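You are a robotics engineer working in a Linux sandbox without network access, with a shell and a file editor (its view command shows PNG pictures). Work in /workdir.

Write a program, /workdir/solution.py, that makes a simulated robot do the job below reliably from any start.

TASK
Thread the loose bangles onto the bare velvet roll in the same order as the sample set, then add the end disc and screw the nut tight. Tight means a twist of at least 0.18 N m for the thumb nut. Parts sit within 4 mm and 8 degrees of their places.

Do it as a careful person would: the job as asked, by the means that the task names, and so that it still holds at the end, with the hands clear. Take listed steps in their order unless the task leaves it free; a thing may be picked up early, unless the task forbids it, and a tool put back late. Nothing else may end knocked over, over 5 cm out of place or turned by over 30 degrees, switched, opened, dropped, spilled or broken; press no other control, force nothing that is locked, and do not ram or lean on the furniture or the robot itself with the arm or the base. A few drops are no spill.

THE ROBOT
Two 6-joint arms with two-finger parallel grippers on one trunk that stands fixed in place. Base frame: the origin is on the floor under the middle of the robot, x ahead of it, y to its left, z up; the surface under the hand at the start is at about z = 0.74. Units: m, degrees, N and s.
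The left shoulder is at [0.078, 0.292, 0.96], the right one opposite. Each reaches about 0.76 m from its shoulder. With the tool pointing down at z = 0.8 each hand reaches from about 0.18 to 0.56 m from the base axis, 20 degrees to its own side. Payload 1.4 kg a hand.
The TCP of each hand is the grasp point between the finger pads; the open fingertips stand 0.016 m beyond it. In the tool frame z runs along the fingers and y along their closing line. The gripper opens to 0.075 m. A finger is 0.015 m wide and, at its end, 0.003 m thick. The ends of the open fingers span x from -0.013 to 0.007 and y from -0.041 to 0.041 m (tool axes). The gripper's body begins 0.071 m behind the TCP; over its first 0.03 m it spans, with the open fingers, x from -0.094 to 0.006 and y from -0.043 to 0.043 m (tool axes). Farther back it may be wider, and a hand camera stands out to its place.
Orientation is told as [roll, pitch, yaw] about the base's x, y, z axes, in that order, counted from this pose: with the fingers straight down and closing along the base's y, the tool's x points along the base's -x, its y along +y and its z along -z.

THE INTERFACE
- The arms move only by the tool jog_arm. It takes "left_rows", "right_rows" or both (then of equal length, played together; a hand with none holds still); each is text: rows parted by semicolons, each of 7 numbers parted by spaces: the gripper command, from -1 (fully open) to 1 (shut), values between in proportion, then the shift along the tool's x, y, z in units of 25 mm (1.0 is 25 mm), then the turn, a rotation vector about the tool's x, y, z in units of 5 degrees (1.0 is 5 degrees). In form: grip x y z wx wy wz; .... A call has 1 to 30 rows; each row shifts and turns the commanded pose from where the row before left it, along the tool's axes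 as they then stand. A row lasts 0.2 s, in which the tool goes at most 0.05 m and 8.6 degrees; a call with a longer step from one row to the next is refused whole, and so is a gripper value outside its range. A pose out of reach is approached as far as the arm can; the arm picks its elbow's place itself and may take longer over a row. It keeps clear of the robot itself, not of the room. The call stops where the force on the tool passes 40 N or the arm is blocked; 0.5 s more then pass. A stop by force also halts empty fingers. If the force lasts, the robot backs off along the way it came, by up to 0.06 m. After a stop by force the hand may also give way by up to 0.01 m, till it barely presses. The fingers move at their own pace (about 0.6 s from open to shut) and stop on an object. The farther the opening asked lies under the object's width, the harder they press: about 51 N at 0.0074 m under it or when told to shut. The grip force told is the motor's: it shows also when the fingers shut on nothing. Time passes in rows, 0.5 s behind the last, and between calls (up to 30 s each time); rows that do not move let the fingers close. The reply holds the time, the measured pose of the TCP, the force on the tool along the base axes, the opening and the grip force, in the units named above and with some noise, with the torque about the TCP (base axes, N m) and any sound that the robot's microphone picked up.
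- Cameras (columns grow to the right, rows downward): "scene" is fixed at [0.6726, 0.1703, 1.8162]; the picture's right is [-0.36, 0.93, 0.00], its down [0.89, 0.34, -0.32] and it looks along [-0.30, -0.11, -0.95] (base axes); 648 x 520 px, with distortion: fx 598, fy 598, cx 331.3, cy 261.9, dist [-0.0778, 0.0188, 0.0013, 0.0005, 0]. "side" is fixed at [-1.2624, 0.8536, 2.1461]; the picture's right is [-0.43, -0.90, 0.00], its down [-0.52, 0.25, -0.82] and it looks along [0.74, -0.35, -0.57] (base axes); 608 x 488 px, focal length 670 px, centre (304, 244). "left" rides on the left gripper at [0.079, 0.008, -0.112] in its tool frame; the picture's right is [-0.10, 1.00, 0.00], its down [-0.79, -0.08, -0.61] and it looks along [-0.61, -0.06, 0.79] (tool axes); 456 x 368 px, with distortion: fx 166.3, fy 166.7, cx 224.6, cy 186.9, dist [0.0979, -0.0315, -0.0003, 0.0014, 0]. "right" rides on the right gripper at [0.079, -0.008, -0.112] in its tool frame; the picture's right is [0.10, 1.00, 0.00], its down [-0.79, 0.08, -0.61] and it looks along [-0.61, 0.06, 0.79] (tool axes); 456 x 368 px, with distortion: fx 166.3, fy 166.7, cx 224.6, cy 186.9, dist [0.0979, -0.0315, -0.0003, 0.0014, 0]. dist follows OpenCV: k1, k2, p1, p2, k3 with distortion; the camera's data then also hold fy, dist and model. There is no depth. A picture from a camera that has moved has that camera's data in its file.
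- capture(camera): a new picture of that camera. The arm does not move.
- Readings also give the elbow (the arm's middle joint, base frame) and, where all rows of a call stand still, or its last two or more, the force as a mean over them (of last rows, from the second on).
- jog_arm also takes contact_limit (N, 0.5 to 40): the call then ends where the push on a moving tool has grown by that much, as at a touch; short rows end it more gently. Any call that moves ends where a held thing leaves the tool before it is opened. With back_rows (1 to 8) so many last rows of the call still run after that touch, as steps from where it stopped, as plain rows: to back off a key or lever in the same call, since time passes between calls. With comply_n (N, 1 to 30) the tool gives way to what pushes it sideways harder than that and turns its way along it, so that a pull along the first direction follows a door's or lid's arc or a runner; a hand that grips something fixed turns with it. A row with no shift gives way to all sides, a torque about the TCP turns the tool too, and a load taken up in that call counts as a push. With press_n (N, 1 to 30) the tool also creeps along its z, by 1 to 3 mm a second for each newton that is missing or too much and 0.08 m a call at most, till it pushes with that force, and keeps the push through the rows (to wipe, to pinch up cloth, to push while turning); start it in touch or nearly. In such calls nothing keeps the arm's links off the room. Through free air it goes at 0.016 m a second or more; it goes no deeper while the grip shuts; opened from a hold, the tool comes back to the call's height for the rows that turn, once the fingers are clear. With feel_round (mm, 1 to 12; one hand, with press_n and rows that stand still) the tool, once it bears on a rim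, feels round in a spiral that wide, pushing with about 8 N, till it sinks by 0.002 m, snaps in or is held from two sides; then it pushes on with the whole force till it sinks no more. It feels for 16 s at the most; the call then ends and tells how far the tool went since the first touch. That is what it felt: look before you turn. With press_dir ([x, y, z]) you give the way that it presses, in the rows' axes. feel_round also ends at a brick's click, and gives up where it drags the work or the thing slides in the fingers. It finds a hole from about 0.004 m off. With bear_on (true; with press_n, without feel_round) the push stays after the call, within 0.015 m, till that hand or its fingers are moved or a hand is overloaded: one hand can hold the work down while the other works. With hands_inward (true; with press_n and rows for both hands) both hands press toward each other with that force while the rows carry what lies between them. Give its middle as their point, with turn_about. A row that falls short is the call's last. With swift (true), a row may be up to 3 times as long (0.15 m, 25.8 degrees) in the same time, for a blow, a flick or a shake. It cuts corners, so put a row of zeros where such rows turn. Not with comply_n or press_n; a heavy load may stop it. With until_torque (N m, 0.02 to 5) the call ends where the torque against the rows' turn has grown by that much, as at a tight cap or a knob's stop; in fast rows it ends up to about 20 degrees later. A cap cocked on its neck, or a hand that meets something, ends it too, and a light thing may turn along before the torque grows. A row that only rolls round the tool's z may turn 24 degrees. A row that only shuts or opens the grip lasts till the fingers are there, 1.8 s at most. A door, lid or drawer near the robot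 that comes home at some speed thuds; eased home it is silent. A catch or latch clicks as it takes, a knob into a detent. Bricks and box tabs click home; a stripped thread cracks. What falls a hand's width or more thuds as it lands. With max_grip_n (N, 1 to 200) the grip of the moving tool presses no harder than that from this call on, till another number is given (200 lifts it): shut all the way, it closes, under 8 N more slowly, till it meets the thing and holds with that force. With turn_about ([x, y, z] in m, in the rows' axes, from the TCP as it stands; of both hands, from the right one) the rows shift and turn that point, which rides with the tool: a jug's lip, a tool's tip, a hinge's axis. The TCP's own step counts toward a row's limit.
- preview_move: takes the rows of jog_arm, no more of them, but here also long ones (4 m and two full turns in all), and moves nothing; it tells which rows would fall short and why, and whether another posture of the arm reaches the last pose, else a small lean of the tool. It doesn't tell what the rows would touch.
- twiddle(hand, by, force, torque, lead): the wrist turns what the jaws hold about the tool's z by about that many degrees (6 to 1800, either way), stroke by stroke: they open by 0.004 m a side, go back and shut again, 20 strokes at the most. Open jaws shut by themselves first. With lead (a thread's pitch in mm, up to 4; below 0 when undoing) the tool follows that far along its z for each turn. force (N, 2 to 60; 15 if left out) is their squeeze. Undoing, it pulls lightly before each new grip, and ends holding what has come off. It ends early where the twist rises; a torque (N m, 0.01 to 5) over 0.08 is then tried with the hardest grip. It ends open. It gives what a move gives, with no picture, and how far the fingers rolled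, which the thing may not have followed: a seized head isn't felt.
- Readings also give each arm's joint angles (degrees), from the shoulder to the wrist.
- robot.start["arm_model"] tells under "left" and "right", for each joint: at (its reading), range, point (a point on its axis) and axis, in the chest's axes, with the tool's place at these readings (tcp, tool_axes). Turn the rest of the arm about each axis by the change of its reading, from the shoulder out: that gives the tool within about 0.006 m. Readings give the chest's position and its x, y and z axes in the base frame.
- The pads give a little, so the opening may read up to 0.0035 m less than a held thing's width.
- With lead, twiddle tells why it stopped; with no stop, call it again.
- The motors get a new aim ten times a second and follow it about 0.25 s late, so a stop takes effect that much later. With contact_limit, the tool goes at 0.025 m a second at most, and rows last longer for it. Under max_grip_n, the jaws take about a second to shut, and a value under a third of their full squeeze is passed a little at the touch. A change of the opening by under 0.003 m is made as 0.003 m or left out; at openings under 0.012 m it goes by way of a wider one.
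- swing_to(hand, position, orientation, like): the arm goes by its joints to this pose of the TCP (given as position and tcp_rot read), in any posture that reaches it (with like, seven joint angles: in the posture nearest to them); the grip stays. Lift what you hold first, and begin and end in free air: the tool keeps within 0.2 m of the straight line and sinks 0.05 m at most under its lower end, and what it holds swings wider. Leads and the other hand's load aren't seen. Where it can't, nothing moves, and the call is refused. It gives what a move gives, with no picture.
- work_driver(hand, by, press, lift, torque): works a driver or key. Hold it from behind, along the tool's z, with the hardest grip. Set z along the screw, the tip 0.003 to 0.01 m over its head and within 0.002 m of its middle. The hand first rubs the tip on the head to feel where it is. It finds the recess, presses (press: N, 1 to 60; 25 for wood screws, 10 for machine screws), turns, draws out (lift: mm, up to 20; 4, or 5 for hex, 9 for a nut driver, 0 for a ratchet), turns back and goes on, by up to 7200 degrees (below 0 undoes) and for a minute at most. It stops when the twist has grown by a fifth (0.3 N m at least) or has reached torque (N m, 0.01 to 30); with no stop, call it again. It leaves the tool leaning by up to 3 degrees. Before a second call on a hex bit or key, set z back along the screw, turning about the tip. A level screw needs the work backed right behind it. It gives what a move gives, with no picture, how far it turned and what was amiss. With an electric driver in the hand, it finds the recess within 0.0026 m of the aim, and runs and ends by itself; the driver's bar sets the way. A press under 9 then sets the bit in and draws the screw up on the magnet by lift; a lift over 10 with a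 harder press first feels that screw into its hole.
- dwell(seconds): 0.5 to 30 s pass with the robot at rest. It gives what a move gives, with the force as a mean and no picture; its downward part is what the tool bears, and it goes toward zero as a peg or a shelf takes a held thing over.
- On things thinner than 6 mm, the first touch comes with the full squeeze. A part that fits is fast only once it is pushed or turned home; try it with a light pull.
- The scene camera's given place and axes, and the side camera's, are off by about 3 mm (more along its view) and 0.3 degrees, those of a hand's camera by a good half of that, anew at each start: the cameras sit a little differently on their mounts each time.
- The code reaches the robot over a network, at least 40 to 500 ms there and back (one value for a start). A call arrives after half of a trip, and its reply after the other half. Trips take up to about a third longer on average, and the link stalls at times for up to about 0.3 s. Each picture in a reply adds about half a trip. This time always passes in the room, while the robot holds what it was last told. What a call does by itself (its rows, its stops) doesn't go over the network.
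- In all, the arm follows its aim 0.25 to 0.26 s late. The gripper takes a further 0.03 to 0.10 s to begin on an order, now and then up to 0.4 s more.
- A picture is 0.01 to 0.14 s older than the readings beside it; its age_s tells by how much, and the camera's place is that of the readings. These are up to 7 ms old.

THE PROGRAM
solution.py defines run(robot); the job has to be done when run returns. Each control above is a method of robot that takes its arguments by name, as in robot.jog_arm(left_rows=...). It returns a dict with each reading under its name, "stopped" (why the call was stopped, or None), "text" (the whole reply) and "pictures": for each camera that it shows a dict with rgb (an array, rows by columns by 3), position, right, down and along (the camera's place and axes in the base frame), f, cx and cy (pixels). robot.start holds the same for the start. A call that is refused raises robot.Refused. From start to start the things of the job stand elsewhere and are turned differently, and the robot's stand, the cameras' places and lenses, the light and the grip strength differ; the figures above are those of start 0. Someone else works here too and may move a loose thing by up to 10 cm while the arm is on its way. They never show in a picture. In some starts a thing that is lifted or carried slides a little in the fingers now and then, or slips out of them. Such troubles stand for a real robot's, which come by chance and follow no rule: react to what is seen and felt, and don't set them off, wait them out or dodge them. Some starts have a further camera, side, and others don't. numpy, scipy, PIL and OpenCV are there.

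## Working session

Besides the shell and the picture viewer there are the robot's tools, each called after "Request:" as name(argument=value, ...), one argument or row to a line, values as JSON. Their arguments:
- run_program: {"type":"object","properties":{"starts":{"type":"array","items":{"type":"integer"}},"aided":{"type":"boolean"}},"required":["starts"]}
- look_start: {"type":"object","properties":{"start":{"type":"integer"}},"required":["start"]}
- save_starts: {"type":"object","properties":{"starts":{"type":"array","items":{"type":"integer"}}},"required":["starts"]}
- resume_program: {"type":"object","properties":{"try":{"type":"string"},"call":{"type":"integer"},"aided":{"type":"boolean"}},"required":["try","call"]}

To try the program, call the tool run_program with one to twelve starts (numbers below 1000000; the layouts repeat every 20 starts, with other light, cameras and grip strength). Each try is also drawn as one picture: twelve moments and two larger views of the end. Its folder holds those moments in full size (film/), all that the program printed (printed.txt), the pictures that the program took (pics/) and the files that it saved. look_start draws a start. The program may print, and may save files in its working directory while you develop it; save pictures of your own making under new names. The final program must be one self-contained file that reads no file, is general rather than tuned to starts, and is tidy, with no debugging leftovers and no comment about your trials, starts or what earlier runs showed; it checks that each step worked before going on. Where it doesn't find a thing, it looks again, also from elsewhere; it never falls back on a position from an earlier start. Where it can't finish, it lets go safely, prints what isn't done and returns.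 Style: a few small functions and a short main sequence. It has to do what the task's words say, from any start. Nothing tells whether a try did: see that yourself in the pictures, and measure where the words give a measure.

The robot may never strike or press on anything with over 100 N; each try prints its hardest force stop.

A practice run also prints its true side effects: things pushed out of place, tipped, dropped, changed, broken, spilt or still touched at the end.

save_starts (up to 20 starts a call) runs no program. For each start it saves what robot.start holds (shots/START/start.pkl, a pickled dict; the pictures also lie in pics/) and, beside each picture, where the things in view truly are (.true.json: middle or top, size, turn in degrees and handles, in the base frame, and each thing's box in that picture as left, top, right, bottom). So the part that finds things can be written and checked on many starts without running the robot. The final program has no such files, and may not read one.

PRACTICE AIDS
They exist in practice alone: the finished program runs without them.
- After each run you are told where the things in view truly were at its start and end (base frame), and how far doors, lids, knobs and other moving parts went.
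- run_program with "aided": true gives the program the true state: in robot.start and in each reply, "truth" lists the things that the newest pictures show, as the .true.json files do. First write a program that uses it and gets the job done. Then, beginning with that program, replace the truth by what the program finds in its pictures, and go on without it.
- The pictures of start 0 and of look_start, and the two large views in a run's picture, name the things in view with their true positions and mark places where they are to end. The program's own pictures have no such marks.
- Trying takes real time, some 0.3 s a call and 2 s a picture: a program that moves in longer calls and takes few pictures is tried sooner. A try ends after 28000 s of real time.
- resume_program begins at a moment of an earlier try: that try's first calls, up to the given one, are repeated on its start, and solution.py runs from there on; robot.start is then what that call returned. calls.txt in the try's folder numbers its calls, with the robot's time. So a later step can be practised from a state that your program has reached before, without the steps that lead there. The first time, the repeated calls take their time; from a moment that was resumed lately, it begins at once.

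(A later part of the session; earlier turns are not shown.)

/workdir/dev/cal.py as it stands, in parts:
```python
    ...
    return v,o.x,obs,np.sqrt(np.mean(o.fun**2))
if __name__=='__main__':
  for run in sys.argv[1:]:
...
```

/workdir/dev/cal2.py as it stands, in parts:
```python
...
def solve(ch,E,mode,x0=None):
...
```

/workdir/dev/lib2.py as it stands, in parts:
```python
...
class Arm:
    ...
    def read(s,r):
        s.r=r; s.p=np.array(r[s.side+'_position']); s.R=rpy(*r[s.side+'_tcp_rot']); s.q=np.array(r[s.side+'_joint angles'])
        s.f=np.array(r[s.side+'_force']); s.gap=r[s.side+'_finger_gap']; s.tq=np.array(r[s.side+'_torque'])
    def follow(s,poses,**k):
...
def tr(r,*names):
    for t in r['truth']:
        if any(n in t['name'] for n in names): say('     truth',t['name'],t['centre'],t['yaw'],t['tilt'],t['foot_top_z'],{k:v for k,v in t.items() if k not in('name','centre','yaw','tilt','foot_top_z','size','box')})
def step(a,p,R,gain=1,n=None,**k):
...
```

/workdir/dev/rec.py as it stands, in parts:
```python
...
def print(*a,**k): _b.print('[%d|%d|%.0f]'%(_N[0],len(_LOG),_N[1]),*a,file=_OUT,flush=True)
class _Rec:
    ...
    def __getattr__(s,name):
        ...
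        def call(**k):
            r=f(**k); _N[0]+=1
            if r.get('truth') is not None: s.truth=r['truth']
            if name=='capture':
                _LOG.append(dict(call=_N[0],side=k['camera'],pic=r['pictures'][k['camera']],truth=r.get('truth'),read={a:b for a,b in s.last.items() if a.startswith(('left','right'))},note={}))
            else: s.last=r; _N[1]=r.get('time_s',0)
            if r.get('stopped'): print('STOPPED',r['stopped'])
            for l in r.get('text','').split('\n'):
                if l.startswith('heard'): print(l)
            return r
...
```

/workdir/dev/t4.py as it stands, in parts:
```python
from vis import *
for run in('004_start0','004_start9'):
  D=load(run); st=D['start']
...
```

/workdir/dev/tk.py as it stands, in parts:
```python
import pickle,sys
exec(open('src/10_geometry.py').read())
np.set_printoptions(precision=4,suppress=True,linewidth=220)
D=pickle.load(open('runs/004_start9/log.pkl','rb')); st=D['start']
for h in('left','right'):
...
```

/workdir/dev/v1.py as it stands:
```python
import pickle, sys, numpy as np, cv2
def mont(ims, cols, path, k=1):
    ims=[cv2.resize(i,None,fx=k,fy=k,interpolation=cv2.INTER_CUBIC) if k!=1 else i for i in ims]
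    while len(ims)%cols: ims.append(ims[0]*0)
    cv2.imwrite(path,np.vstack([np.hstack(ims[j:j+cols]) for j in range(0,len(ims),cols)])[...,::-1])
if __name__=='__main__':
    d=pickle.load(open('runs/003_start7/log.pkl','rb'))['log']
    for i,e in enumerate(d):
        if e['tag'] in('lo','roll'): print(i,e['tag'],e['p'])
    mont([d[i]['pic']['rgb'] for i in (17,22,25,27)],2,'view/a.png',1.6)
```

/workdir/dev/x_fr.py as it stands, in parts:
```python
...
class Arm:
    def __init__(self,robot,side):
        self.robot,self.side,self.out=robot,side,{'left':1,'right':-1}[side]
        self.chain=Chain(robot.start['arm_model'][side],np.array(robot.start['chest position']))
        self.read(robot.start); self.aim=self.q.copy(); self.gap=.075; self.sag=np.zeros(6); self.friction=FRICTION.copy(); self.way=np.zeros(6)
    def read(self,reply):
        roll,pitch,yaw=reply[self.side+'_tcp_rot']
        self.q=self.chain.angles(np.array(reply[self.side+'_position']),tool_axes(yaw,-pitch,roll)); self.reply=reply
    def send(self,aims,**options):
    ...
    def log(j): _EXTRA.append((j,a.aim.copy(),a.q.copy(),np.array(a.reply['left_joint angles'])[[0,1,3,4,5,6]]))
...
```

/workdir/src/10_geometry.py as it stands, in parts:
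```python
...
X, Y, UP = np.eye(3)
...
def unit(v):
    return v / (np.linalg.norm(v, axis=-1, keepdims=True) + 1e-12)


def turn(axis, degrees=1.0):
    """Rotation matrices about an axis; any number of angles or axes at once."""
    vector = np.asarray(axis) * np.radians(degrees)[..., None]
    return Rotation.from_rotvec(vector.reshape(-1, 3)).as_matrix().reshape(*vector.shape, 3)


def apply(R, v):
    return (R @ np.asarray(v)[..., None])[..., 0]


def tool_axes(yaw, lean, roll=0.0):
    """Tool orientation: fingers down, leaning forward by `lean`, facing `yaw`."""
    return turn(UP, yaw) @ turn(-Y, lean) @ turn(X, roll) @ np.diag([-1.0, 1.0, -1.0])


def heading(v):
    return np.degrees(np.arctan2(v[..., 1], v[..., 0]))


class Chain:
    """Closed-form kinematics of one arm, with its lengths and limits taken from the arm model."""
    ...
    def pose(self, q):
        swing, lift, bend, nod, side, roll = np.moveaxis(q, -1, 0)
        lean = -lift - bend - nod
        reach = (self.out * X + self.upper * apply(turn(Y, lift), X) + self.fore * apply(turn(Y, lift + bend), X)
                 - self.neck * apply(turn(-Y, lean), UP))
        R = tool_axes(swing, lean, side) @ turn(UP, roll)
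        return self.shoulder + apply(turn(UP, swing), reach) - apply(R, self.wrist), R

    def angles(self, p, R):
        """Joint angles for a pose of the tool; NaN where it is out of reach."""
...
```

View /workdir/view/a.png

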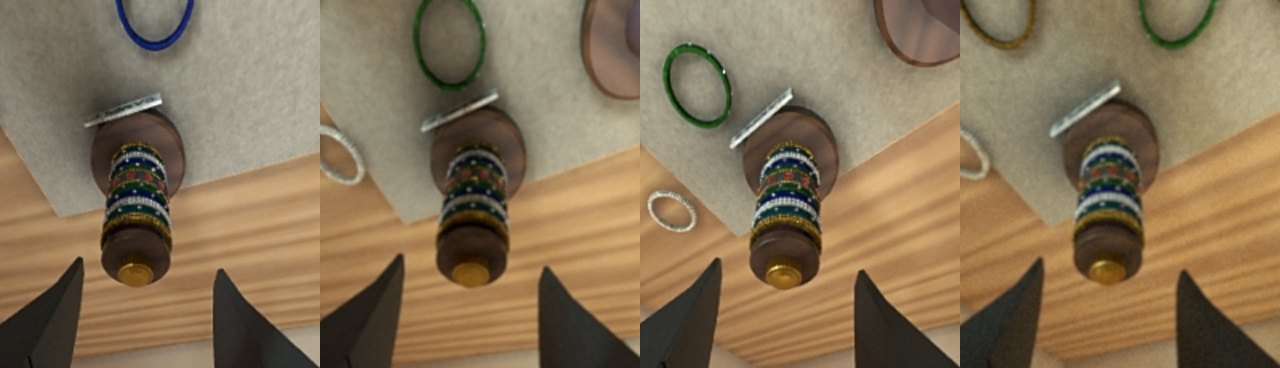

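View /workdir/view/b.png

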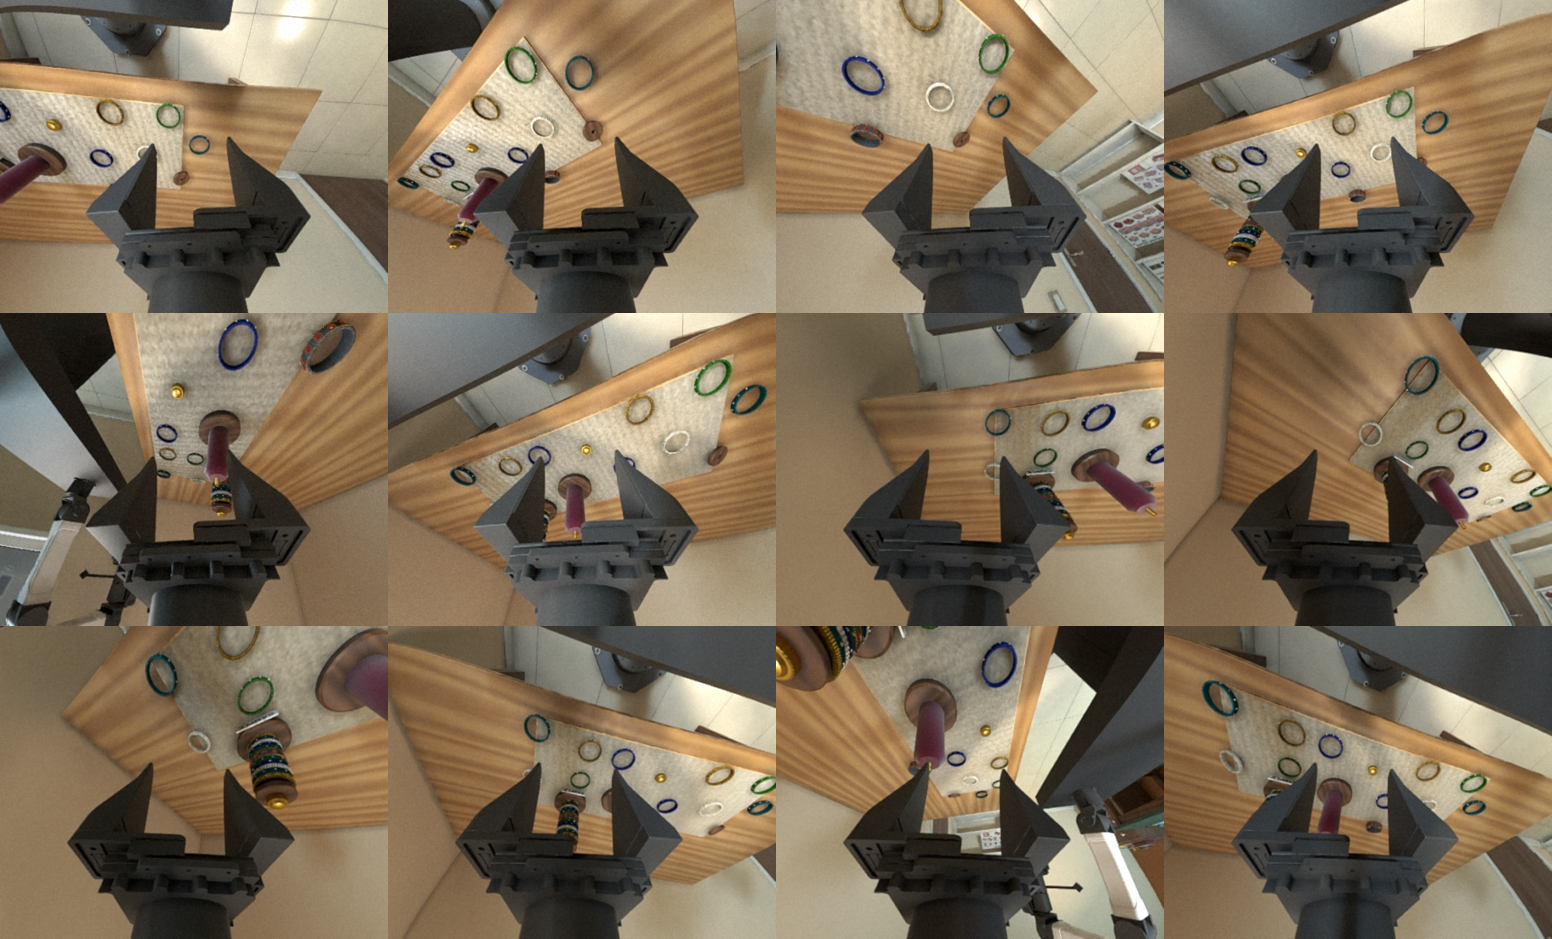

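```bash
cd /workdir; cat > src/20_shapes.py <<'EOF'


# ---------------------------------------------------------------- shapes of the parts

BOARD = 0.751  # height of the board that the work stands on
BASE_TOP, ROLL_TOP, STUD_TOP = 0.022, 0.162, 0.180  # above the roll's foot
HEIGHT = dict(gold=0.010, pearl=0.010, green=0.010, blue=0.012, teal=0.012, ruby=0.024, disc=0.010, nut=0.020)
BANGLES = list(HEIGHT)[:6]


def circle(count):
    return apply(turn(UP, (np.arange(count) + 0.5) * 360 / count), X)


def frame(axis):
    x = unit(np.cross(Y, axis))
    return np.column_stack([x, np.cross(axis, x), axis])


class Shape:
    """A turned solid, given by the corners (radius, height; mm) of its section, counter-clockwise."""

    def __init__(self, *corners):
        self.corner = np.array(corners) / 1000
        self.edge = np.roll(self.corner, -1, axis=0) - self.corner
        self.normal = unit(self.edge[:, ::-1] * [1, -1])
        self.section = np.zeros((2400, 600), np.uint8)  # 0.1 mm cells, from 30 mm below the origin
        cv2.fillPoly(self.section, [np.int32((self.corner + [0, 0.03]) * 1e4)], 1)
        self.section = cv2.erode(self.section, np.ones((7, 7)))

    def hides(self, points, eye):
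        """Which points have this solid between them and the eye, all in the solid's frame."""
        ray = points[:, None] + np.arange(0.001, 0.13, 0.0015)[:, None] * unit(eye - points)[:, None]
        r, z = np.int32(np.hypot(ray[..., 0], ray[..., 1]) * 1e4), np.int32((ray[..., 2] + 0.03) * 1e4)
        return self.section[z.clip(0, 2399), r.clip(0, 599)].any(1)

    def facing(self, around, eye):
        """For each face and direction round the axis: does it face the eye?"""
        return self.normal[:, :1] * (around @ eye) + self.normal[:, 1:] * eye[2] > (self.normal * self.corner).sum(1)[:, None]

    def outline(self, eye):
        """Points, tangents and weights of the edges seen from the eye."""
        parts = []
        for i, ((r, z), (dr, dz), (nr, nz)) in enumerate(zip(self.corner, self.edge, self.normal)):
            if r > 0:
                around = circle(int(16 + 900 * r))
                front = self.facing(around, eye)[[i - 1, i]].sum(0)
                crease = 0.4 * (self.normal[i - 1] @ self.normal[i] < 0.5)
                parts.append((around * r + z * UP, np.cross(UP, around), np.array([0, 1, crease])[front]))
            graze = (nr * r + nz * (z - eye[2])) / (nr * np.hypot(*eye[:2]) + 1e-12)
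            if r + dr > 0 and abs(graze) < 1:
                count = int(1 + abs(dz) / (0.0015 + 0.1 * r))
                t = ((np.arange(count) + 0.5) / count)[:, None]
                for way in apply(turn(UP, heading(eye) + np.degrees(np.arccos(graze)) * np.array([1, -1])), X):
                    parts.append((way * (r + dr * t) + UP * (z + dz * t), way * dr + UP * dz + 0 * t, np.ones(count)))
        points, tangents, weights = (np.concatenate(part) for part in zip(*parts))
        seen = (weights > 0) & ~self.hides(points, eye)
        return points[seen], unit(tangents[seen]), weights[seen]

    def surface(self, eye):
        """Points on the faces seen from the eye."""
        around, middle = circle(32), self.corner + self.edge / 2
        points = middle[:, :1, None] * around + middle[:, 1:, None] * UP
        sight = unit(eye - points)
        square = self.normal[:, :1] * (sight * around).sum(-1) + self.normal[:, 1:] * sight[..., 2]
        points = points[(square * np.linalg.norm(self.edge, axis=1)[:, None] > 0.002) & (middle[:, :1] > 0)]
        return points[~self.hides(points, eye)]


def tube(inner, outer, height):
    return Shape((inner, -height / 2), (outer, -height / 2), (outer, height / 2), (inner, height / 2))


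NUT = [(14, -10), (14, 2), (11, 2), (11, 6), (7, 9.5), (0, 10)]
SHAPES = {kind: tube(25.8, 30.0, HEIGHT[kind] * 1000 - 1) for kind in BANGLES}
SHAPES.update(disc=tube(4.5, 29.3, 10), nut=Shape((0, -10), *NUT))


def stand(stack=0.0, disc=False, nut=False):
    """A roll on its base with a stack of bangles so high, and with or without disc and nut."""
    top = 22 + stack * 1000
    corners = [(0, 0), (55, 0), (55, 22)] + [(30, 22), (30, top)] * bool(stack) + [(24.2, top)]
    corners += [(24.2, 150)] * bool(top < 149) + [(15, 162)] + [(29.3, 162), (29.3, 172)] * disc
    if nut:
        return Shape(*corners, *((r, z + 182) for r, z in NUT))
    return Shape(*corners, (3, corners[-1][1]), (3, 180), (0, 180))
EOF
cat > src/30_vision.py <<'EOF'


# ---------------------------------------------------------------- seeing

class View:
    """A hand camera's picture together with where the camera and the tool really were."""

    def __init__(self, picture, camera, tool, gap):
        (self.eye, self.axes), self.tool, self.gap = camera, tool, gap
        self.rgb = picture["rgb"].astype(np.float32) + 12
        self.focal = np.array([picture["f"], picture.get("fy", picture["f"])])
        self.middle, self.lens = np.array([picture["cx"], picture["cy"]]), picture.get("dist", np.zeros(5))
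        self.screens = []  # (shape, centre, axis) of solids that may stand in the way

    def pixel(self, points):
        local = (points - self.eye) @ self.axes
        x, y = np.moveaxis(local[..., :2] / np.maximum(local[..., 2:], 1e-3), -1, 0)
        k1, k2, p1, p2, k3 = self.lens
        r2 = np.minimum(x * x + y * y, 3.2)
        grow = 1 + r2 * (k1 + r2 * (k2 + r2 * k3))
        bent = [x * grow + 2 * p1 * x * y + p2 * (r2 + 2 * x * x), y * grow + p1 * (r2 + 2 * y * y) + 2 * p2 * x * y]
        return np.stack(bent, -1) * self.focal + self.middle

    def read(self, pixels):
        grid = pixels.reshape(-1, pixels.shape[-2], 2).astype(np.float32)
        values = cv2.remap(self.rgb, grid, None, cv2.INTER_CUBIC, borderMode=cv2.BORDER_REPLICATE)
        return np.maximum(values, 8).reshape(*pixels.shape[:-1], 3)

    def colours(self, points):
        """Logarithms of red, green and blue at points in the room."""
        return np.log(self.read(self.pixel(points)))

    def framed(self, points):
        """Which points lie inside the picture and not behind the gripper."""
        pixels = self.pixel(points)
        inside = ((pixels > 2) & (pixels < np.array(self.rgb.shape[1::-1]) - 3)).all(-1)
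        eye, ray = (self.eye - self.tool[0]) @ self.tool[1], (points - self.eye) @ self.tool[1]
        with np.errstate(all="ignore"):
            _, y, z = np.moveaxis(eye + ray * (0.007 - eye[0]) / ray[..., :1], -1, 0)
        beside = abs(y) - self.gap / 2
        finger = (z < 0.022) & (beside > -0.002 - 0.3 * (0.016 - z).clip(0)) & (beside < 0.006 + 0.5 * (0.016 - z))
        return inside & ~((ray[..., 0] < 0) & (finger | (z < -0.04)))

    def shows(self, points):
        seen = self.framed(points)
        for shape, centre, axis in self.screens:
            seen &= ~shape.hides((points - centre) @ frame(axis), (self.eye - centre) @ frame(axis))
        return seen


def edges(view, shape, centre, axis):
    """A shape's edges that the picture can show, in the shape's frame, and their share of all its edges."""
    R = frame(axis)
    points, tangents, weights = shape.outline((view.eye - centre) @ R)
    seen = view.shows(centre + points @ R.T)
    return points[seen], tangents[seen], weights[seen], weights[seen].sum() / weights.sum()


def edge_strength(view, points, tangents, reach):
    """Contrast across an edge, for every half pixel up to `reach` beside it."""
    pixels = view.pixel(points)
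    along = unit(view.pixel(points + 1e-4 * tangents) - pixels)
    across, offsets = along[:, ::-1] * [1, -1], np.arange(-reach - 0.5, reach + 0.6, 0.5)
    line = pixels[:, None] + offsets[:, None] * across[:, None]
    profile = sum(view.read(line + shift * along[:, None]) for shift in (-1, 0, 1))
    level = profile.mean(1, keepdims=True) / 2 + profile.mean((1, 2), keepdims=True) / 2
    return pixels, across, offsets[1:-1], np.linalg.norm((profile[:, 2:] - profile[:, :-2]) / level, axis=-1)


def fit(view, shape, centre, axis=UP, slack=0.02, sway=10.0, rise=None, widths=(2, 1.5, 1, 0.7)):
    """Slide a shape onto its edges in the picture; returns centre, axis and how well they show (0 to 1).

    `slack` and `rise` (m) and `sway` (degrees) tell how far off the first guess may be.
    """
    trust = np.diag(np.array([slack, slack, rise or slack, np.radians(sway), np.radians(sway)]) ** -2.0)
    start, R0, moved = centre, frame(axis), np.zeros(5)
    for width in widths:
        local, tangents, weights, share = edges(view, shape, centre, axis)
        if share < 0.3:
            return centre, axis, 0.0
        R = frame(axis)
        for _ in range(3):
            points = centre + local @ R.T
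            pixels, across, offsets, strength = edge_strength(view, points, tangents @ R.T, np.ceil(3 * width))
            vote = (strength + 0.01) ** 3 * np.exp(-(offsets / width) ** 2 / 2)
            off = vote @ offsets / vote.sum(1)
            weight = weights * np.minimum(4 * strength[:, abs(offsets) <= width].max(1), 1) / (1 + (off / width) ** 2)
            ways = [X, Y, UP, np.cross(R0[:, 0], points - centre), np.cross(R0[:, 1], points - centre)]
            J = np.column_stack([((view.pixel(points + 1e-4 * way) - pixels) * across).sum(1) * 1e4 for way in ways])
            moved += np.linalg.solve(J.T * weight @ J + trust, J.T * weight @ off - trust @ moved)
            centre, tip = start + moved[:3], turn(R0[:, :2] @ np.degrees(moved[3:]))
            R, axis = turn(np.cross(axis, tip @ R0[:, 2]), 180 / np.pi) @ R, tip @ R0[:, 2]
    _, _, offsets, strength = edge_strength(view, centre + local @ R.T, tangents @ R.T, 2.5)
    sharp = (strength[:, abs(offsets) < 0.6].max(1) - 0.02).clip(0) / (strength.max(1) + 0.02)
    return centre, axis, (sharp ** 2) @ weights / weights.sum()


def round_things(view, height, on, off, cell=0.003):
    """Places on a level plane where a circle of radius `on` differs all round from the radii `off`."""
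    grid = np.stack(np.meshgrid(np.arange(0.1, 0.78, cell), np.arange(-0.66, 0.66, cell), [height], indexing="ij"), -1)[:, :, 0]
    top = cv2.GaussianBlur(view.colours(grid), (0, 0), 0.6)
    seen = view.framed(grid) & (unit(view.eye - grid)[..., 2] > 0.4)

    def shifted(by):
        return cv2.warpAffine(top, np.array([[1, 0, -by[1] / cell], [0, 1, -by[0] / cell]]), top.shape[1::-1])

    contrast = []
    for way in circle(16):
        here = shifted(way * on)
        steps = np.array([here - shifted(way * r) for r in off])
        contrast.append(steps.min(0).clip(0) + steps.max(0).clip(None, 0))
    contrast = np.array(contrast)
    score = np.sort((contrast * unit(contrast.mean(0))).sum(-1), axis=0)[3:9].mean(0)
    score *= ndimage.uniform_filter(seen * 1.0, int(2 * on / cell) + 3) > 0.85
    peaks = (score == ndimage.maximum_filter(score, 11)) & (score > 0.04)
    order = np.argsort(-score[peaks])
    return grid[peaks][order], score[peaks][order]
EOF
cat > src/40_world.py <<'EOF'


# ---------------------------------------------------------------- map and self-calibration

# How far an arm's readings may be off: six joint offsets, two sags, the mount, the camera's place and turn.
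DOUBT = np.array([0.5, 1, 1, 3.5, 2, 3.5, 0.5, 0.4] + [0.01] * 3 + [0.002] * 3 + [0.2] * 3)
PLAY = np.array([0.06, 0.06, 0.06, 0.1, 0.1, 0.1])  # degrees of backlash


class Thing:
    def __init__(self, world, kind, place, axis):
        self.world, self.kind, self.axis, self.slot = world, kind, axis, len(world.state) + np.arange(3)
        world.state = np.append(world.state, place)
        world.cover = np.pad(world.cover, (0, 3))
        self.sightings = 0
        self.put(place)

    @property
    def place(self):
        return self.world.state[self.slot]

    def put(self, place):
        """Forget where it was: it lies about here, on the board or the table."""
        loose = self.kind in HEIGHT
        cover = self.world.cover
        cover[self.slot] = cover[:, self.slot] = 0
        cover[self.slot, self.slot] = np.square([0.05, 0.05, 0.006 if loose else 0.0005])
        self.world.state[self.slot] = [*place[:2], BOARD + (HEIGHT[self.kind] / 2 - 0.002 if loose else 0)]


class World:
    """One Kalman filter for both arms' errors and the places of all things seen."""

    def __init__(self):
        self.state, self.cover = np.zeros(2 * len(DOUBT)), np.diag(np.tile(DOUBT, 2) ** 2)
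        self.things = []

    def update(self, arm, q, sights):
        """Take in points seen from joint angles `q`: (thing, height above its place, point in the camera's frame)."""
        state = self.state
        for _ in range(3):
            trials = state[arm.slot] + np.vstack([0 * DOUBT, np.diag(DOUBT * 1e-3)])
            eyes, axes = arm.camera(q, trials)
            H, miss = np.zeros((len(sights), 3, len(state))), np.zeros((len(sights), 3))
            noise = np.zeros((len(sights), 3, len(sights), 3))
            for i, (thing, height, point) in enumerate(sights):
                expected = apply(axes.transpose(0, 2, 1), state[thing.slot] + height * UP - eyes)
                H[i][:, arm.slot] = (expected[1:] - expected[0]).T / (DOUBT * 1e-3)
                H[i][:, thing.slot], miss[i] = axes[0].T, point - expected[0]
                far, depth = np.linalg.norm(point), 0.012 if thing.kind != "nut" else 0.04
                own = (0.0003 ** 2 + (0.002 * far) ** 2) * np.eye(3) + depth ** 2 * (1 + (far / 0.25) ** 2) * np.outer(point, point)
                noise[i, :, i] = own * max(1, miss[i] @ np.linalg.solve(own, miss[i]) / 9 if state is not self.state else 1)
            H, noise = H.reshape(-1, len(state)), noise.reshape(miss.size, -1)
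            play = H[:, arm.slot[:6]] * PLAY
            gain = np.linalg.solve(H @ self.cover @ H.T + noise + play @ play.T, H @ self.cover).T
            state = self.state + gain @ (miss.ravel() + H @ (state - self.state))
        self.state, self.cover = state, self.cover - gain @ H @ self.cover
        self.cover = (self.cover + self.cover.T) / 2
EOF
cat > dev/off.py <<'EOF'
import pickle,sys,glob,time
for f in ('10_geometry','20_shapes','30_vision','40_world'): exec(open(f'/workdir/src/{f}.py').read())
sys.path.insert(0,'/workdir/dev')
from v1 import mont
np.set_printoptions(precision=4,suppress=True,linewidth=220)
def camera_pose(pic): return np.array(pic['position'],float),Rotation.from_matrix(np.column_stack([pic['right'],pic['down'],pic['along']])).as_matrix()
class OArm:
    def __init__(s,start,side,world):
        s.side,s.world=side,world; s.slot=np.arange(len(DOUBT))+len(DOUBT)*(side=='right'); s.chain=Chain(start['arm_model'][side],np.array(start['chest position']))
        r,p,y=start[side+'_tcp_rot']; R=tool_axes(y,-p,r); eye,ax=camera_pose(start['pictures'][side]); s.mount=R.T@(eye-start[side+'_position']),R.T@ax
    def true(s,q,e=None):
        e=s.world.state[s.slot] if e is None else e
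        reach=(np.hypot(*(s.chain.pose(q)[0]-s.chain.shoulder)[:2])-.35)/.15; d=e[...,:6].copy(); d[...,1:3]+=e[...,6:8]*reach
        p,R=s.chain.pose(q+d); return p+e[...,8:11],R
    def camera(s,q,e=None):
        e=s.world.state[s.slot] if e is None else e; p,R=s.true(q,e)
        return p+apply(R,s.mount[0]+e[...,11:14]),R@s.mount[1]@turn(e[...,14:17])
    def qof(s,pic):
        eye,ax=camera_pose(pic); R=ax@s.mount[1].T; return s.chain.angles(eye-R@s.mount[0],R)
    def view(s,pic,gap=.075):
        q=s.qof(pic); v=View(pic,s.camera(q),s.true(q),gap); v.q=q; return v
def load(run): return pickle.load(open(f'/workdir/runs/{run}/log.pkl','rb'))
def kind_of(name):
    for k in list(HEIGHT)+['sample','roll']:
        if k in name: return k
def truths(T):
    return [(kind_of(t['name']),np.array([*t['centre'][:2],np.mean(t['foot_top_z']) if kind_of(t['name']) in HEIGHT else t['foot_top_z'][0]]),t['tilt']) for t in T if kind_of(t['name'])]
def draw(v,items,k=2,box=None):
    im=cv2.resize((v.rgb-12).astype(np.uint8),None,fx=k,fy=k,interpolation=cv2.INTER_CUBIC)
    for shape,c,ax,txt in items:
        P,T,W,sh=edges(v,shape,c,ax)
        if len(P):
            for (x,y),w in zip((v.pixel(c+P@frame(ax).T)+.5)*k-.5,W): cv2.circle(im,(int(x*16),int(y*16)),10,(255,0,0) if w>.5 else (0,255,255),-1,cv2.LINE_AA,4)
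        x,y=np.int32((v.pixel(c)+.5)*k).clip(-999,9999); cv2.putText(im,txt,(int(x)+8,int(y)),0,.5,(255,255,0),1,cv2.LINE_AA)
    return im if box is None else im[int(box[2]*k):int(box[3]*k),int(box[0]*k):int(box[1]*k)]
def hue(c): return c[0]-c[1],c[2]-c[1]
EOF
cat > dev/a1.py <<'EOF'
from off import *
def colour(v,shape,c,ax):
    R=frame(ax); P=c+shape.surface((v.eye-c)@R)@R.T; P=P[v.framed(P)]
    return np.median(v.colours(P),0) if len(P) else np.zeros(3)
out={}
for s in (101,103,106,107,112,116,117,118):
    D=load(f'014_start{s}'); W=World(); A={h:OArm(D['start'],h,W) for h in('left','right')}; t0=time.time()
    T={}
    for e in D['log']+[D['start']]:
        for k,c,t in truths(e['truth']): T[k,tuple(c[:2].round(2))]=(k,c,t)
    T=list(T.values())
    for e in D['log'][1:]:
        a=A[e['side']]; v=a.view(e['pic']); S=[]
        for p,sc in zip(*round_things(v,.755,.028,(.016,.041))):
            if sc<.35: break
            c,ax,q=fit(v,SHAPES['green'],p); col=colour(v,SHAPES['green'],c,ax); rg,bg=hue(col)
            k='blue' if bg>.4 else 'gold' if rg>.1 and bg<-.4 else None if rg>-.2 else 'teal' if bg>-.25 else 'green'
            if k is None or q<.45: continue
            near=[t for t in W.things if t.kind==k and np.hypot(*(t.place-c)[:2])<.1]
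            if not near: near=[Thing(W,k,c,ax)]; W.things+=near
            S.append((near[0],0,v.axes.T@(c-v.eye))); near[0].sightings+=1
        if S: W.update(a,v.q,S)
    P=np.array([t.place for t in W.things]); Q=np.array([min([c for k,c,_ in T],key=lambda c:np.linalg.norm(c-p)) for p in P])
    R,_=Rotation.align_vectors((Q-Q.mean(0))*[1,1,0]+0,(P-P.mean(0))*[1,1,0]); E=R.apply(P-P.mean(0))+Q.mean(0)-Q
    print(s,'%.1fs'%(time.time()-t0),[(t.kind,t.sightings) for t in W.things],'shift',((P-Q).mean(0)*1000).round(1),'rms',(E.std(0)*1000).round(1))
    for a in A.values(): x=W.state[a.slot]; print('    ',x[:8].round(1),(x[8:14]*1000).round(1),' sd',np.sqrt(np.diag(W.cover))[a.slot][:6].round(2))
    out[s]=(W.state[:34].copy(),[(k,R.inv().apply(c-Q.mean(0))+P.mean(0),t) for k,c,t in T])
pickle.dump(out,open('dev/a1.pkl','wb'))
EOF
python3 dev/a1.py
```

```text
101 2.0s [('blue', 7), ('teal', 10), ('gold', 7), ('blue', 9), ('green', 2), ('green', 7), ('gold', 8), ('teal', 4)] shift [ 5.6 -0.3  0.1] rms [1.3 3.5 1.3]
     [ 0.2 -0.1 -0.4 -3.2 -1.6  1.9  0.3  0.4] [-4.4 -2.4 -4.8 -0.4  1.2 -0.9]  sd [0.36 0.58 0.9  0.85 0.22 0.29]
     [-0.3 -0.2 -0.1 -1.1  0.9  0.6  0.3  0.3] [ 1.1  2.9 -5.5  0.9  1.2 -1.3]  sd [0.37 0.5  0.82 0.78 0.21 0.3 ]
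103 1.6s [('blue', 8), ('gold', 8), ('blue', 5), ('gold', 8), ('teal', 5), ('green', 6), ('teal', 7), ('green', 3)] shift [-8.8  3.5  0.4] rms [0.8 2.9 0.7]
     [ 0.1 -0.2 -0.   1.5  0.4  1.9  0.1  0.3] [ 2.4 -2.5 -2.9  1.4  0.5 -0.9]  sd [0.37 0.59 0.91 0.86 0.19 0.3 ]
     [-0.1 -0.4  0.   2.2  0.4  4.6  0.2  0.3] [ 3.2  1.9 -7.8 -0.3  0.1 -0.3]  sd [0.37 0.5  0.89 0.82 0.15 0.26]
106 2.0s [('green', 10), ('teal', 5), ('gold', 9), ('blue', 8), ('green', 8), ('blue', 6), ('gold', 9), ('teal', 6)] shift [-10.2   1.1   0.1] rms [0.9 2.6 1. ]
     [-0.5  0.1 -0.   0.9  1.3 -0.3  0.   0.4] [-0.9 -2.6 -4.3 -0.7  0.4 -0.2]  sd [0.36 0.58 0.88 0.81 0.19 0.28]
     [ 0.4  0.   0.6  2.2 -1.3  3.2  0.1  0.3] [ 2.9  2.9 -6.2 -2.3 -0.3 -0.9]  sd [0.37 0.5  0.84 0.8  0.18 0.28]
107 1.9s [('gold', 6), ('blue', 5), ('blue', 6), ('green', 6), ('teal', 4), ('gold', 5), ('teal', 2)] shift [-4.4 -6.3  0.4] rms [2.  8.5 1.7]
     [-0.   0.3  0.1 -0.8 -0.5 -1.7  0.   0. ] [-1.1 -1.1 -4.4 -0.  -0.1  0.2]  sd [0.49 0.89 0.94 1.24 1.15 1.16]
     [ 0.  -0.2 -0.   1.3 -1.9  1.4  0.3  0.3] [ 1.9  2.8 -7.7 -0.3  0.7  0. ]  sd [0.48 0.58 0.87 0.82 0.16 0.25]
112 1.7s [('blue', 7), ('gold', 6), ('gold', 7), ('teal', 6), ('teal', 2), ('green', 3), ('blue', 3), ('green', 2)] shift [-5.1  1.3  0.5] rms [1.4 2.7 2.6]
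     [-0.1  0.1 -0.1  2.6  0.4 -2.3  0.2  0.2] [ 8.7 -0.4 -5.2  0.6 -0.4 -0.6]  sd [0.37 0.58 0.88 0.83 0.2  0.3 ]
     [ 0.3 -0.1 -0.1 -2.2  0.3 -2.3  0.1  0.2] [-7.8  2.9 -2.6 -0.1 -0.6  0.3]  sd [0.38 0.68 0.91 0.88 0.26 0.32]
116 1.7s [('gold', 9), ('green', 7), ('gold', 7), ('teal', 7), ('blue', 3), ('teal', 7), ('green', 2), ('blue', 4)] shift [-14.5   1.4   0.2] rms [0.5 2.7 2.8]
     [-0.3  0.1  0.2  3.9  0.8  0.1  0.2  0.3] [ 6.9 -0.2 -5.4 -0.3  1.1 -1. ]  sd [0.37 0.6  0.9  0.85 0.18 0.29]
     [ 0.3  0.1 -0.3  2.   0.1  1.5 -0.   0.4] [-1.5  1.6 -6.8 -0.6  1.3 -1.1]  sd [0.36 0.54 0.88 0.82 0.18 0.28]
117 1.8s [('gold', 8), ('green', 4), ('teal', 3), ('gold', 9), ('blue', 3), ('teal', 4), ('blue', 6), ('green', 1), ('green', 2)] shift [-2.9  0.2  0.3] rms [1.3 3.  1. ]
     [ 0.1 -0.2 -0.3  0.3 -1.5  2.2  0.   0.3] [ 4.1 -1.2 -5.5 -0.4 -0.2 -0.2]  sd [0.37 0.57 0.89 0.84 0.21 0.29]
     [ 0.1 -0.   0.1 -0.6 -1.5  0.9  0.2  0.2] [-4.4  4.4 -3.5  0.   0.2 -0.6]  sd [0.37 0.75 0.87 0.84 0.23 0.31]
118 1.7s [('blue', 7), ('blue', 5), ('teal', 5), ('gold', 6), ('gold', 6), ('green', 2), ('green', 4)] shift [-14.    2.7  -0.8] rms [0.9 1.6 1.3]
     [-0.1  0.3  0.4  4.8  0.2  1.3  0.2  0.2] [12.6  0.2 -4.4 -0.  -0.5 -1.2]  sd [0.4  0.58 0.9  0.86 0.18 0.3 ]
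     [ 0.2  0.8  0.2  0.7  0.3 -1.4  0.1  0.1] [-5.8  3.8  0.7  1.8 -0.1 -0.7]  sd [0.4  0.73 0.91 0.95 0.39 0.39]
```

```bash
cd /workdir; cat > dev/oracle.py <<'EOF'
"""bearing-only calibration against the truth; caches in runs/X/oracle.pkl"""
from off import *
from scipy.optimize import least_squares
import os
def colour(v,shape,c,ax):
    R=frame(ax); P=c+shape.surface((v.eye-c)@R)@R.T; P=P[v.framed(P)]
    return np.median(v.colours(P),0) if len(P) else np.zeros(3)
def all_truth(D):
    T={}
    for e in [D['start']]+D['log'][:16]:
        for k,c,t in truths(e['truth'] or []): T.setdefault((k,tuple((c[:2]*30).round())),(k,c,t))
    return list(T.values())
def entry_gap(e): return e['read'][e['side']+'_finger_gap'] if 'read' in e else e['gap']
def oracle(run,fresh=False):
    D=load(run); W=World(); A={h:OArm(D['start'],h,W) for h in('left','right')}; T=all_truth(D); f=f'/workdir/runs/{run}/oracle.pkl'
    E=[e for e in D['log'] if e['side'] in A]
    if os.path.exists(f) and not fresh: W.state=pickle.load(open(f,'rb')); return D,A,T,E
    for a in A.values():
        for it in range(3):
            obs=[]
            for e in E:
                if e['side']!=a.side: continue
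                v=a.view(e['pic'],entry_gap(e)); Tn=[t for t in truths(e['truth']) if t[0] in('blue','green','teal','gold') and t[1][2]<.76]
                if it==0:
                    for p,sc in zip(*round_things(v,.755,.028,(.016,.041))):
                        if sc<.35 or not Tn: break
                        c,ax,q=fit(v,SHAPES['green'],p); k,ct,tl=min(Tn,key=lambda t:np.linalg.norm(t[1]-c))
                        if q>.45 and np.linalg.norm(ct-c)<.06: obs.append((v.q,ct,unit(v.axes.T@(c-v.eye))))
                else:
                    for k,ct,tl in Tn:
                        if unit(v.eye-ct)[2]<.45 or edges(v,SHAPES[k],ct,UP)[3]<.9: continue
                        c,ax,q=fit(v,SHAPES[k],ct)
                        if q>.5: obs.append((v.q,ct,unit(v.axes.T@(c-v.eye))))
            if not obs: continue
            Q,C,M=map(np.array,zip(*obs)); U,inv=np.unique(Q,axis=0,return_inverse=True)
            def res(z):
                cams=[a.camera(q,z*DOUBT) for q in U]; eye=np.array([c[0] for c in cams])[inv]; ax=np.array([c[1] for c in cams])[inv]
                d=apply(ax.transpose(0,2,1),C-eye); return np.r_[((unit(d)-M)/np.hypot(.002,.0005/np.linalg.norm(d,axis=1))[:,None]).ravel(),z]
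            o=least_squares(res,W.state[a.slot]/DOUBT,loss='soft_l1',max_nfev=20); W.state[a.slot]=o.x*DOUBT
        x=W.state[a.slot]; print(run,a.side,len(obs),'med',np.median(np.linalg.norm(o.fun[:-17].reshape(-1,3),axis=1)).round(2),x[:8].round(1),(x[8:14]*1000).round(1),x[14:].round(2))
    pickle.dump(W.state,open(f,'wb')); return D,A,T,E
RUNS=['004_start0','004_start9']+[f'014_start{s}' for s in (101,103,106,107,112,116,117,118)]
if __name__=='__main__':
    for r in sys.argv[1:] or RUNS: oracle(r,True)
EOF
python3 dev/oracle.py
cat > dev/a2.py <<'EOF'
from oracle import *
rows=[]
for r in RUNS:
    D,A,T,E=oracle(r)
    for e in E:
        v=A[e['side']].view(e['pic'])
        for k,ct,tl in T:
            if k not in HEIGHT or unit(v.eye-ct)[2]<.45 or edges(v,SHAPES[k],ct,UP)[3]<.9: continue
            c,ax,q=fit(v,SHAPES[k],ct); far=np.linalg.norm(ct-v.eye); col=colour(v,SHAPES[k],c,ax)
            rows.append((k,r,far,np.linalg.norm(c-v.eye)/far-1,np.linalg.norm(unit(c-v.eye)-unit(ct-v.eye))*57.3,q,np.degrees(np.arccos(ax[2]))-tl,*hue(col),col.mean()))
for k in HEIGHT:
    for lo,hi in((0,.25),(.25,.38),(.38,.5),(.5,1)):
        R=np.array([r[2:] for r in rows if r[0]==k and lo<r[2]<hi])
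        if len(R): m=np.median(R,0); s=(np.percentile(R,84,axis=0)-np.percentile(R,16,axis=0))/2; print(k,lo,len(R),'range%% %.1f+-%.1f bear %.2f q %.2f (p5 %.2f) tilt %.1f+-%.1f  rg %.2f+-%.2f bg %.2f+-%.2f lum %.2f+-%.2f'%(m[1]*100,s[1]*100,m[2],m[3],np.percentile(R[:,3],5),m[4],s[4],m[5],s[5],m[6],s[6],m[7],s[7]))
EOF
python3 dev/a2.py
```

```text
004_start0 left 50 med 0.75 [ 0.1 -0.2  0.6 -4.5 -1.1 -0.7  0.2  0.1] [-15.3   2.2   2.9  -0.9  -0.7  -0. ] [-0.13  0.15  0.12]
004_start0 right 62 med 0.68 [-0.4  0.2  0.4  1.7  1.8 -3.8  0.6 -0.2] [11.2 -0.1 -1.2  2.5 -0.6 -5.9] [ 0.16 -0.    0.  ]
004_start9 left 75 med 1.04 [-0.2  0.3  1.2 -3.5  0.4  0.8  0.6 -0.1] [-5.9  0.2  5.1 -0.3 -1.2 -4.5] [-0.13 -0.01  0.03]
004_start9 right 63 med 0.79 [ 0.5 -0.2  0.6  0.1 -1.7 -2.9  0.3 -0. ] [ 3.4  3.4 -1.3 -1.5 -0.4 -2.8] [0.04 0.05 0.04]
014_start101 left 30 med 0.78 [ 0.3  0.5 -0.1 -4.3 -1.5  1.8  0.4  0.1] [-14.1  -0.2   4.9   0.5   1.6  -2.6] [0.05 0.05 0.01]
014_start101 right 29 med 0.64 [-0.1  0.2 -0.  -2.   1.   0.5  0.4  0. ] [-7.3 -2.3 -1.6  2.   0.4 -5.4] [-0.19 -0.01 -0.02]
014_start103 left 24 med 0.76 [ 0.1  0.5 -0.4  1.   0.4  1.9 -0.1  0.2] [ 6.6 -2.5  2.4  2.5  1.2 -1.8] [ 0.07 -0.03 -0.04]
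014_start103 right 29 med 0.83 [-0.   0.2 -0.5  1.9  0.4  4.5  0.   0.1] [ 7.7 -5.1 -4.1  0.6 -0.4 -2.2] [-0.01  0.09  0.1 ]
014_start106 left 29 med 1.02 [-0.6  0.4  0.2  0.1  1.6 -0.6  0.3  0.1] [ 6.7 -1.7  3.7  1.2  0.4 -0.1] [-0.01  0.03  0.01]
014_start106 right 33 med 0.96 [ 0.7 -0.1  1.3  1.2 -1.4  3.3  0.1  0.1] [13.  -2.  -5.  -0.9 -0.8 -6.5] [-0.29 -0.02  0.01]
014_start107 left 25 med 0.57 [-0.2  0.2 -0.1 -1.   0.6 -2.1  0.   0.1] [ 0.7  1.4  1.2  1.7 -0.4 -1. ] [ 0.01 -0.16 -0.1 ]
014_start107 right 32 med 0.56 [ 0.5 -0.3 -0.6  1.2 -2.   1.4 -0.1  0.2] [ 3.8  2.3 -5.1  1.3  0.1 -1.4] [-0.    0.18  0.12]
014_start112 left 30 med 1.13 [-0.3  0.8 -0.8  2.4  0.3 -2.1 -0.1  0. ] [10.9  2.4 -4.   1.6  0.6 -4.5] [-0.04 -0.06 -0.07]
014_start112 right 31 med 1.11 [ 0.4 -0.2 -0.1 -2.3  0.1 -2.   0.2  0. ] [-6.2 -0.3 -1.7  0.7 -1.4 -1. ] [-0.06 -0.02  0.01]
014_start116 left 26 med 0.65 [-0.5  0.6  0.   3.4  0.9  0.  -0.   0.1] [17.9  1.4 -2.8  0.6  1.8 -3.7] [-0.07 -0.03 -0.06]
014_start116 right 25 med 0.86 [ 0.1  0.8 -0.5  1.5  0.1  1.5 -0.1  0.2] [ 8.5 -1.6 -1.7 -0.   1.7 -3. ] [-0.09  0.11  0.05]
014_start117 left 24 med 0.73 [ 0.2  0.7 -0.4 -0.5 -1.2  1.9  0.4 -0.1] [ 1.5  1.5  4.7  0.6 -0.2 -0.2] [ 0.05 -0.01  0.  ]
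014_start117 right 31 med 0.77 [ 0.6 -0.3  0.4 -1.2 -1.6  0.9  0.2  0. ] [-2.   0.3 -0.2  1.3  0.1 -1.9] [0.05 0.01 0.01]
014_start118 left 31 med 1.75 [-0.4  0.6  0.3  4.5  0.2  1.3  0.2 -0. ] [24.5  0.2 -4.7  0.4 -1.2 -6.9] [-0.12  0.01  0.04]
014_start118 right 25 med 0.92 [ 0.2  1.2 -0.4  0.8 -0.1 -0.9  0.  -0.1] [ 5.1  1.  -0.4  3.  -1.5 -5. ] [-0.1   0.1   0.11]
gold 0 8 range% -2.4+-0.9 bear 0.11 q 0.73 (p5 0.66) tilt 2.6+-1.1  rg 0.21+-0.04 bg -0.79+-0.13 lum 4.04+-0.11
gold 0.25 43 range% -2.2+-1.0 bear 0.09 q 0.75 (p5 0.61) tilt 4.2+-2.4  rg 0.22+-0.04 bg -0.74+-0.11 lum 4.23+-0.17
gold 0.38 87 range% -1.6+-1.1 bear 0.11 q 0.73 (p5 0.63) tilt 2.8+-1.8  rg 0.20+-0.04 bg -0.61+-0.15 lum 4.37+-0.17
gold 0.5 45 range% -0.3+-1.1 bear 0.08 q 0.77 (p5 0.69) tilt 1.4+-0.7  rg 0.17+-0.04 bg -0.54+-0.15 lum 4.45+-0.14
pearl 0 8 range% -2.4+-4.4 bear 0.33 q 0.61 (p5 0.48) tilt -6.8+-6.7  rg 0.01+-0.03 bg -0.13+-0.03 lum 5.02+-0.21
pearl 0.25 26 range% 2.7+-5.9 bear 0.22 q 0.56 (p5 0.43) tilt 5.9+-8.5  rg 0.02+-0.03 bg -0.13+-0.04 lum 5.02+-0.24
pearl 0.38 83 range% 4.0+-3.4 bear 0.19 q 0.54 (p5 0.38) tilt 10.5+-11.6  rg 0.03+-0.04 bg -0.13+-0.04 lum 5.11+-0.15
pearl 0.5 51 range% 2.3+-2.2 bear 0.25 q 0.54 (p5 0.33) tilt 3.9+-3.2  rg 0.05+-0.05 bg -0.14+-0.05 lum 4.97+-0.18
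green 0 2 range% -1.9+-0.3 bear 0.18 q 0.80 (p5 0.77) tilt 3.1+-0.8  rg -0.66+-0.06 bg -0.83+-0.08 lum 3.92+-0.00
green 0.25 40 range% -0.6+-1.0 bear 0.12 q 0.78 (p5 0.66) tilt 5.9+-3.3  rg -0.41+-0.11 bg -0.70+-0.12 lum 4.03+-0.18
green 0.38 82 range% -0.0+-1.3 bear 0.12 q 0.77 (p5 0.64) tilt 4.3+-2.2  rg -0.26+-0.16 bg -0.60+-0.16 lum 4.13+-0.20
green 0.5 42 range% 0.4+-1.3 bear 0.13 q 0.78 (p5 0.53) tilt 1.9+-2.6  rg -0.19+-0.16 bg -0.58+-0.19 lum 4.24+-0.19
blue 0 10 range% -1.9+-0.3 bear 0.17 q 0.80 (p5 0.73) tilt 2.4+-1.0  rg -0.28+-0.06 bg 0.68+-0.08 lum 3.73+-0.08
blue 0.25 51 range% -1.5+-0.8 bear 0.12 q 0.80 (p5 0.70) tilt 3.6+-3.0  rg -0.18+-0.10 bg 0.60+-0.12 lum 3.88+-0.19
blue 0.38 113 range% -0.8+-0.9 bear 0.10 q 0.80 (p5 0.67) tilt 3.4+-2.5  rg -0.10+-0.11 bg 0.51+-0.17 lum 4.00+-0.22
blue 0.5 39 range% -0.2+-0.8 bear 0.08 q 0.82 (p5 0.51) tilt 1.9+-0.7  rg -0.01+-0.06 bg 0.35+-0.10 lum 4.16+-0.14
teal 0 5 range% -1.7+-0.4 bear 0.24 q 0.79 (p5 0.73) tilt 1.6+-0.8  rg -0.82+-0.19 bg -0.02+-0.01 lum 3.80+-0.13
teal 0.25 31 range% -1.6+-0.8 bear 0.11 q 0.77 (p5 0.64) tilt 3.9+-3.3  rg -0.67+-0.24 bg -0.06+-0.06 lum 3.92+-0.16
teal 0.38 65 range% -0.9+-1.0 bear 0.12 q 0.76 (p5 0.61) tilt 4.1+-5.6  rg -0.42+-0.21 bg -0.08+-0.06 lum 4.10+-0.17
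teal 0.5 50 range% -0.6+-0.9 bear 0.14 q 0.80 (p5 0.55) tilt 1.5+-1.0  rg -0.27+-0.25 bg -0.12+-0.07 lum 4.17+-0.19
ruby 0 2 range% -0.2+-0.4 bear 0.66 q 0.62 (p5 0.57) tilt -1.5+-2.3  rg 0.09+-0.00 bg -0.14+-0.04 lum 4.58+-0.03
ruby 0.25 15 range% 1.1+-2.0 bear 0.47 q 0.59 (p5 0.52) tilt -3.6+-7.2  rg 0.14+-0.07 bg -0.10+-0.04 lum 4.37+-0.16
ruby 0.38 43 range% 0.3+-1.8 bear 0.40 q 0.66 (p5 0.50) tilt 2.6+-7.5  rg 0.20+-0.07 bg -0.12+-0.06 lum 4.35+-0.11
ruby 0.5 16 range% 0.5+-2.4 bear 0.30 q 0.69 (p5 0.35) tilt 1.5+-1.8  rg 0.22+-0.08 bg -0.08+-0.04 lum 4.40+-0.15
disc 0 5 range% 2.9+-0.8 bear 0.53 q 0.88 (p5 0.67) tilt 1.3+-1.4  rg 0.23+-0.02 bg -0.25+-0.02 lum 4.34+-0.07
disc 0.25 13 range% 2.6+-0.6 bear 0.27 q 0.82 (p5 0.67) tilt 12.1+-6.6  rg 0.24+-0.05 bg -0.20+-0.05 lum 4.58+-0.16
disc 0.38 27 range% 1.9+-0.8 bear 0.18 q 0.80 (p5 0.74) tilt 2.3+-0.8  rg 0.28+-0.04 bg -0.25+-0.05 lum 4.47+-0.13
disc 0.5 21 range% 2.6+-0.5 bear 0.22 q 0.73 (p5 0.63) tilt 2.1+-0.5  rg 0.28+-0.03 bg -0.29+-0.05 lum 4.42+-0.11
nut 0 2 range% 1.3+-0.5 bear 0.24 q 0.70 (p5 0.68) tilt 9.4+-4.6  rg 0.30+-0.02 bg -0.80+-0.03 lum 4.49+-0.02
nut 0.25 29 range% 8.7+-9.6 bear 0.28 q 0.68 (p5 0.57) tilt 11.5+-5.6  rg 0.22+-0.05 bg -0.78+-0.11 lum 4.71+-0.18
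nut 0.38 58 range% 4.5+-5.7 bear 0.20 q 0.64 (p5 0.50) tilt 14.6+-3.8  rg 0.23+-0.05 bg -0.74+-0.11 lum 4.65+-0.17
nut 0.5 23 range% 0.8+-0.5 bear 0.09 q 0.73 (p5 0.62) tilt 11.2+-4.1  rg 0.22+-0.05 bg -0.69+-0.11 lum 4.63+-0.13
```

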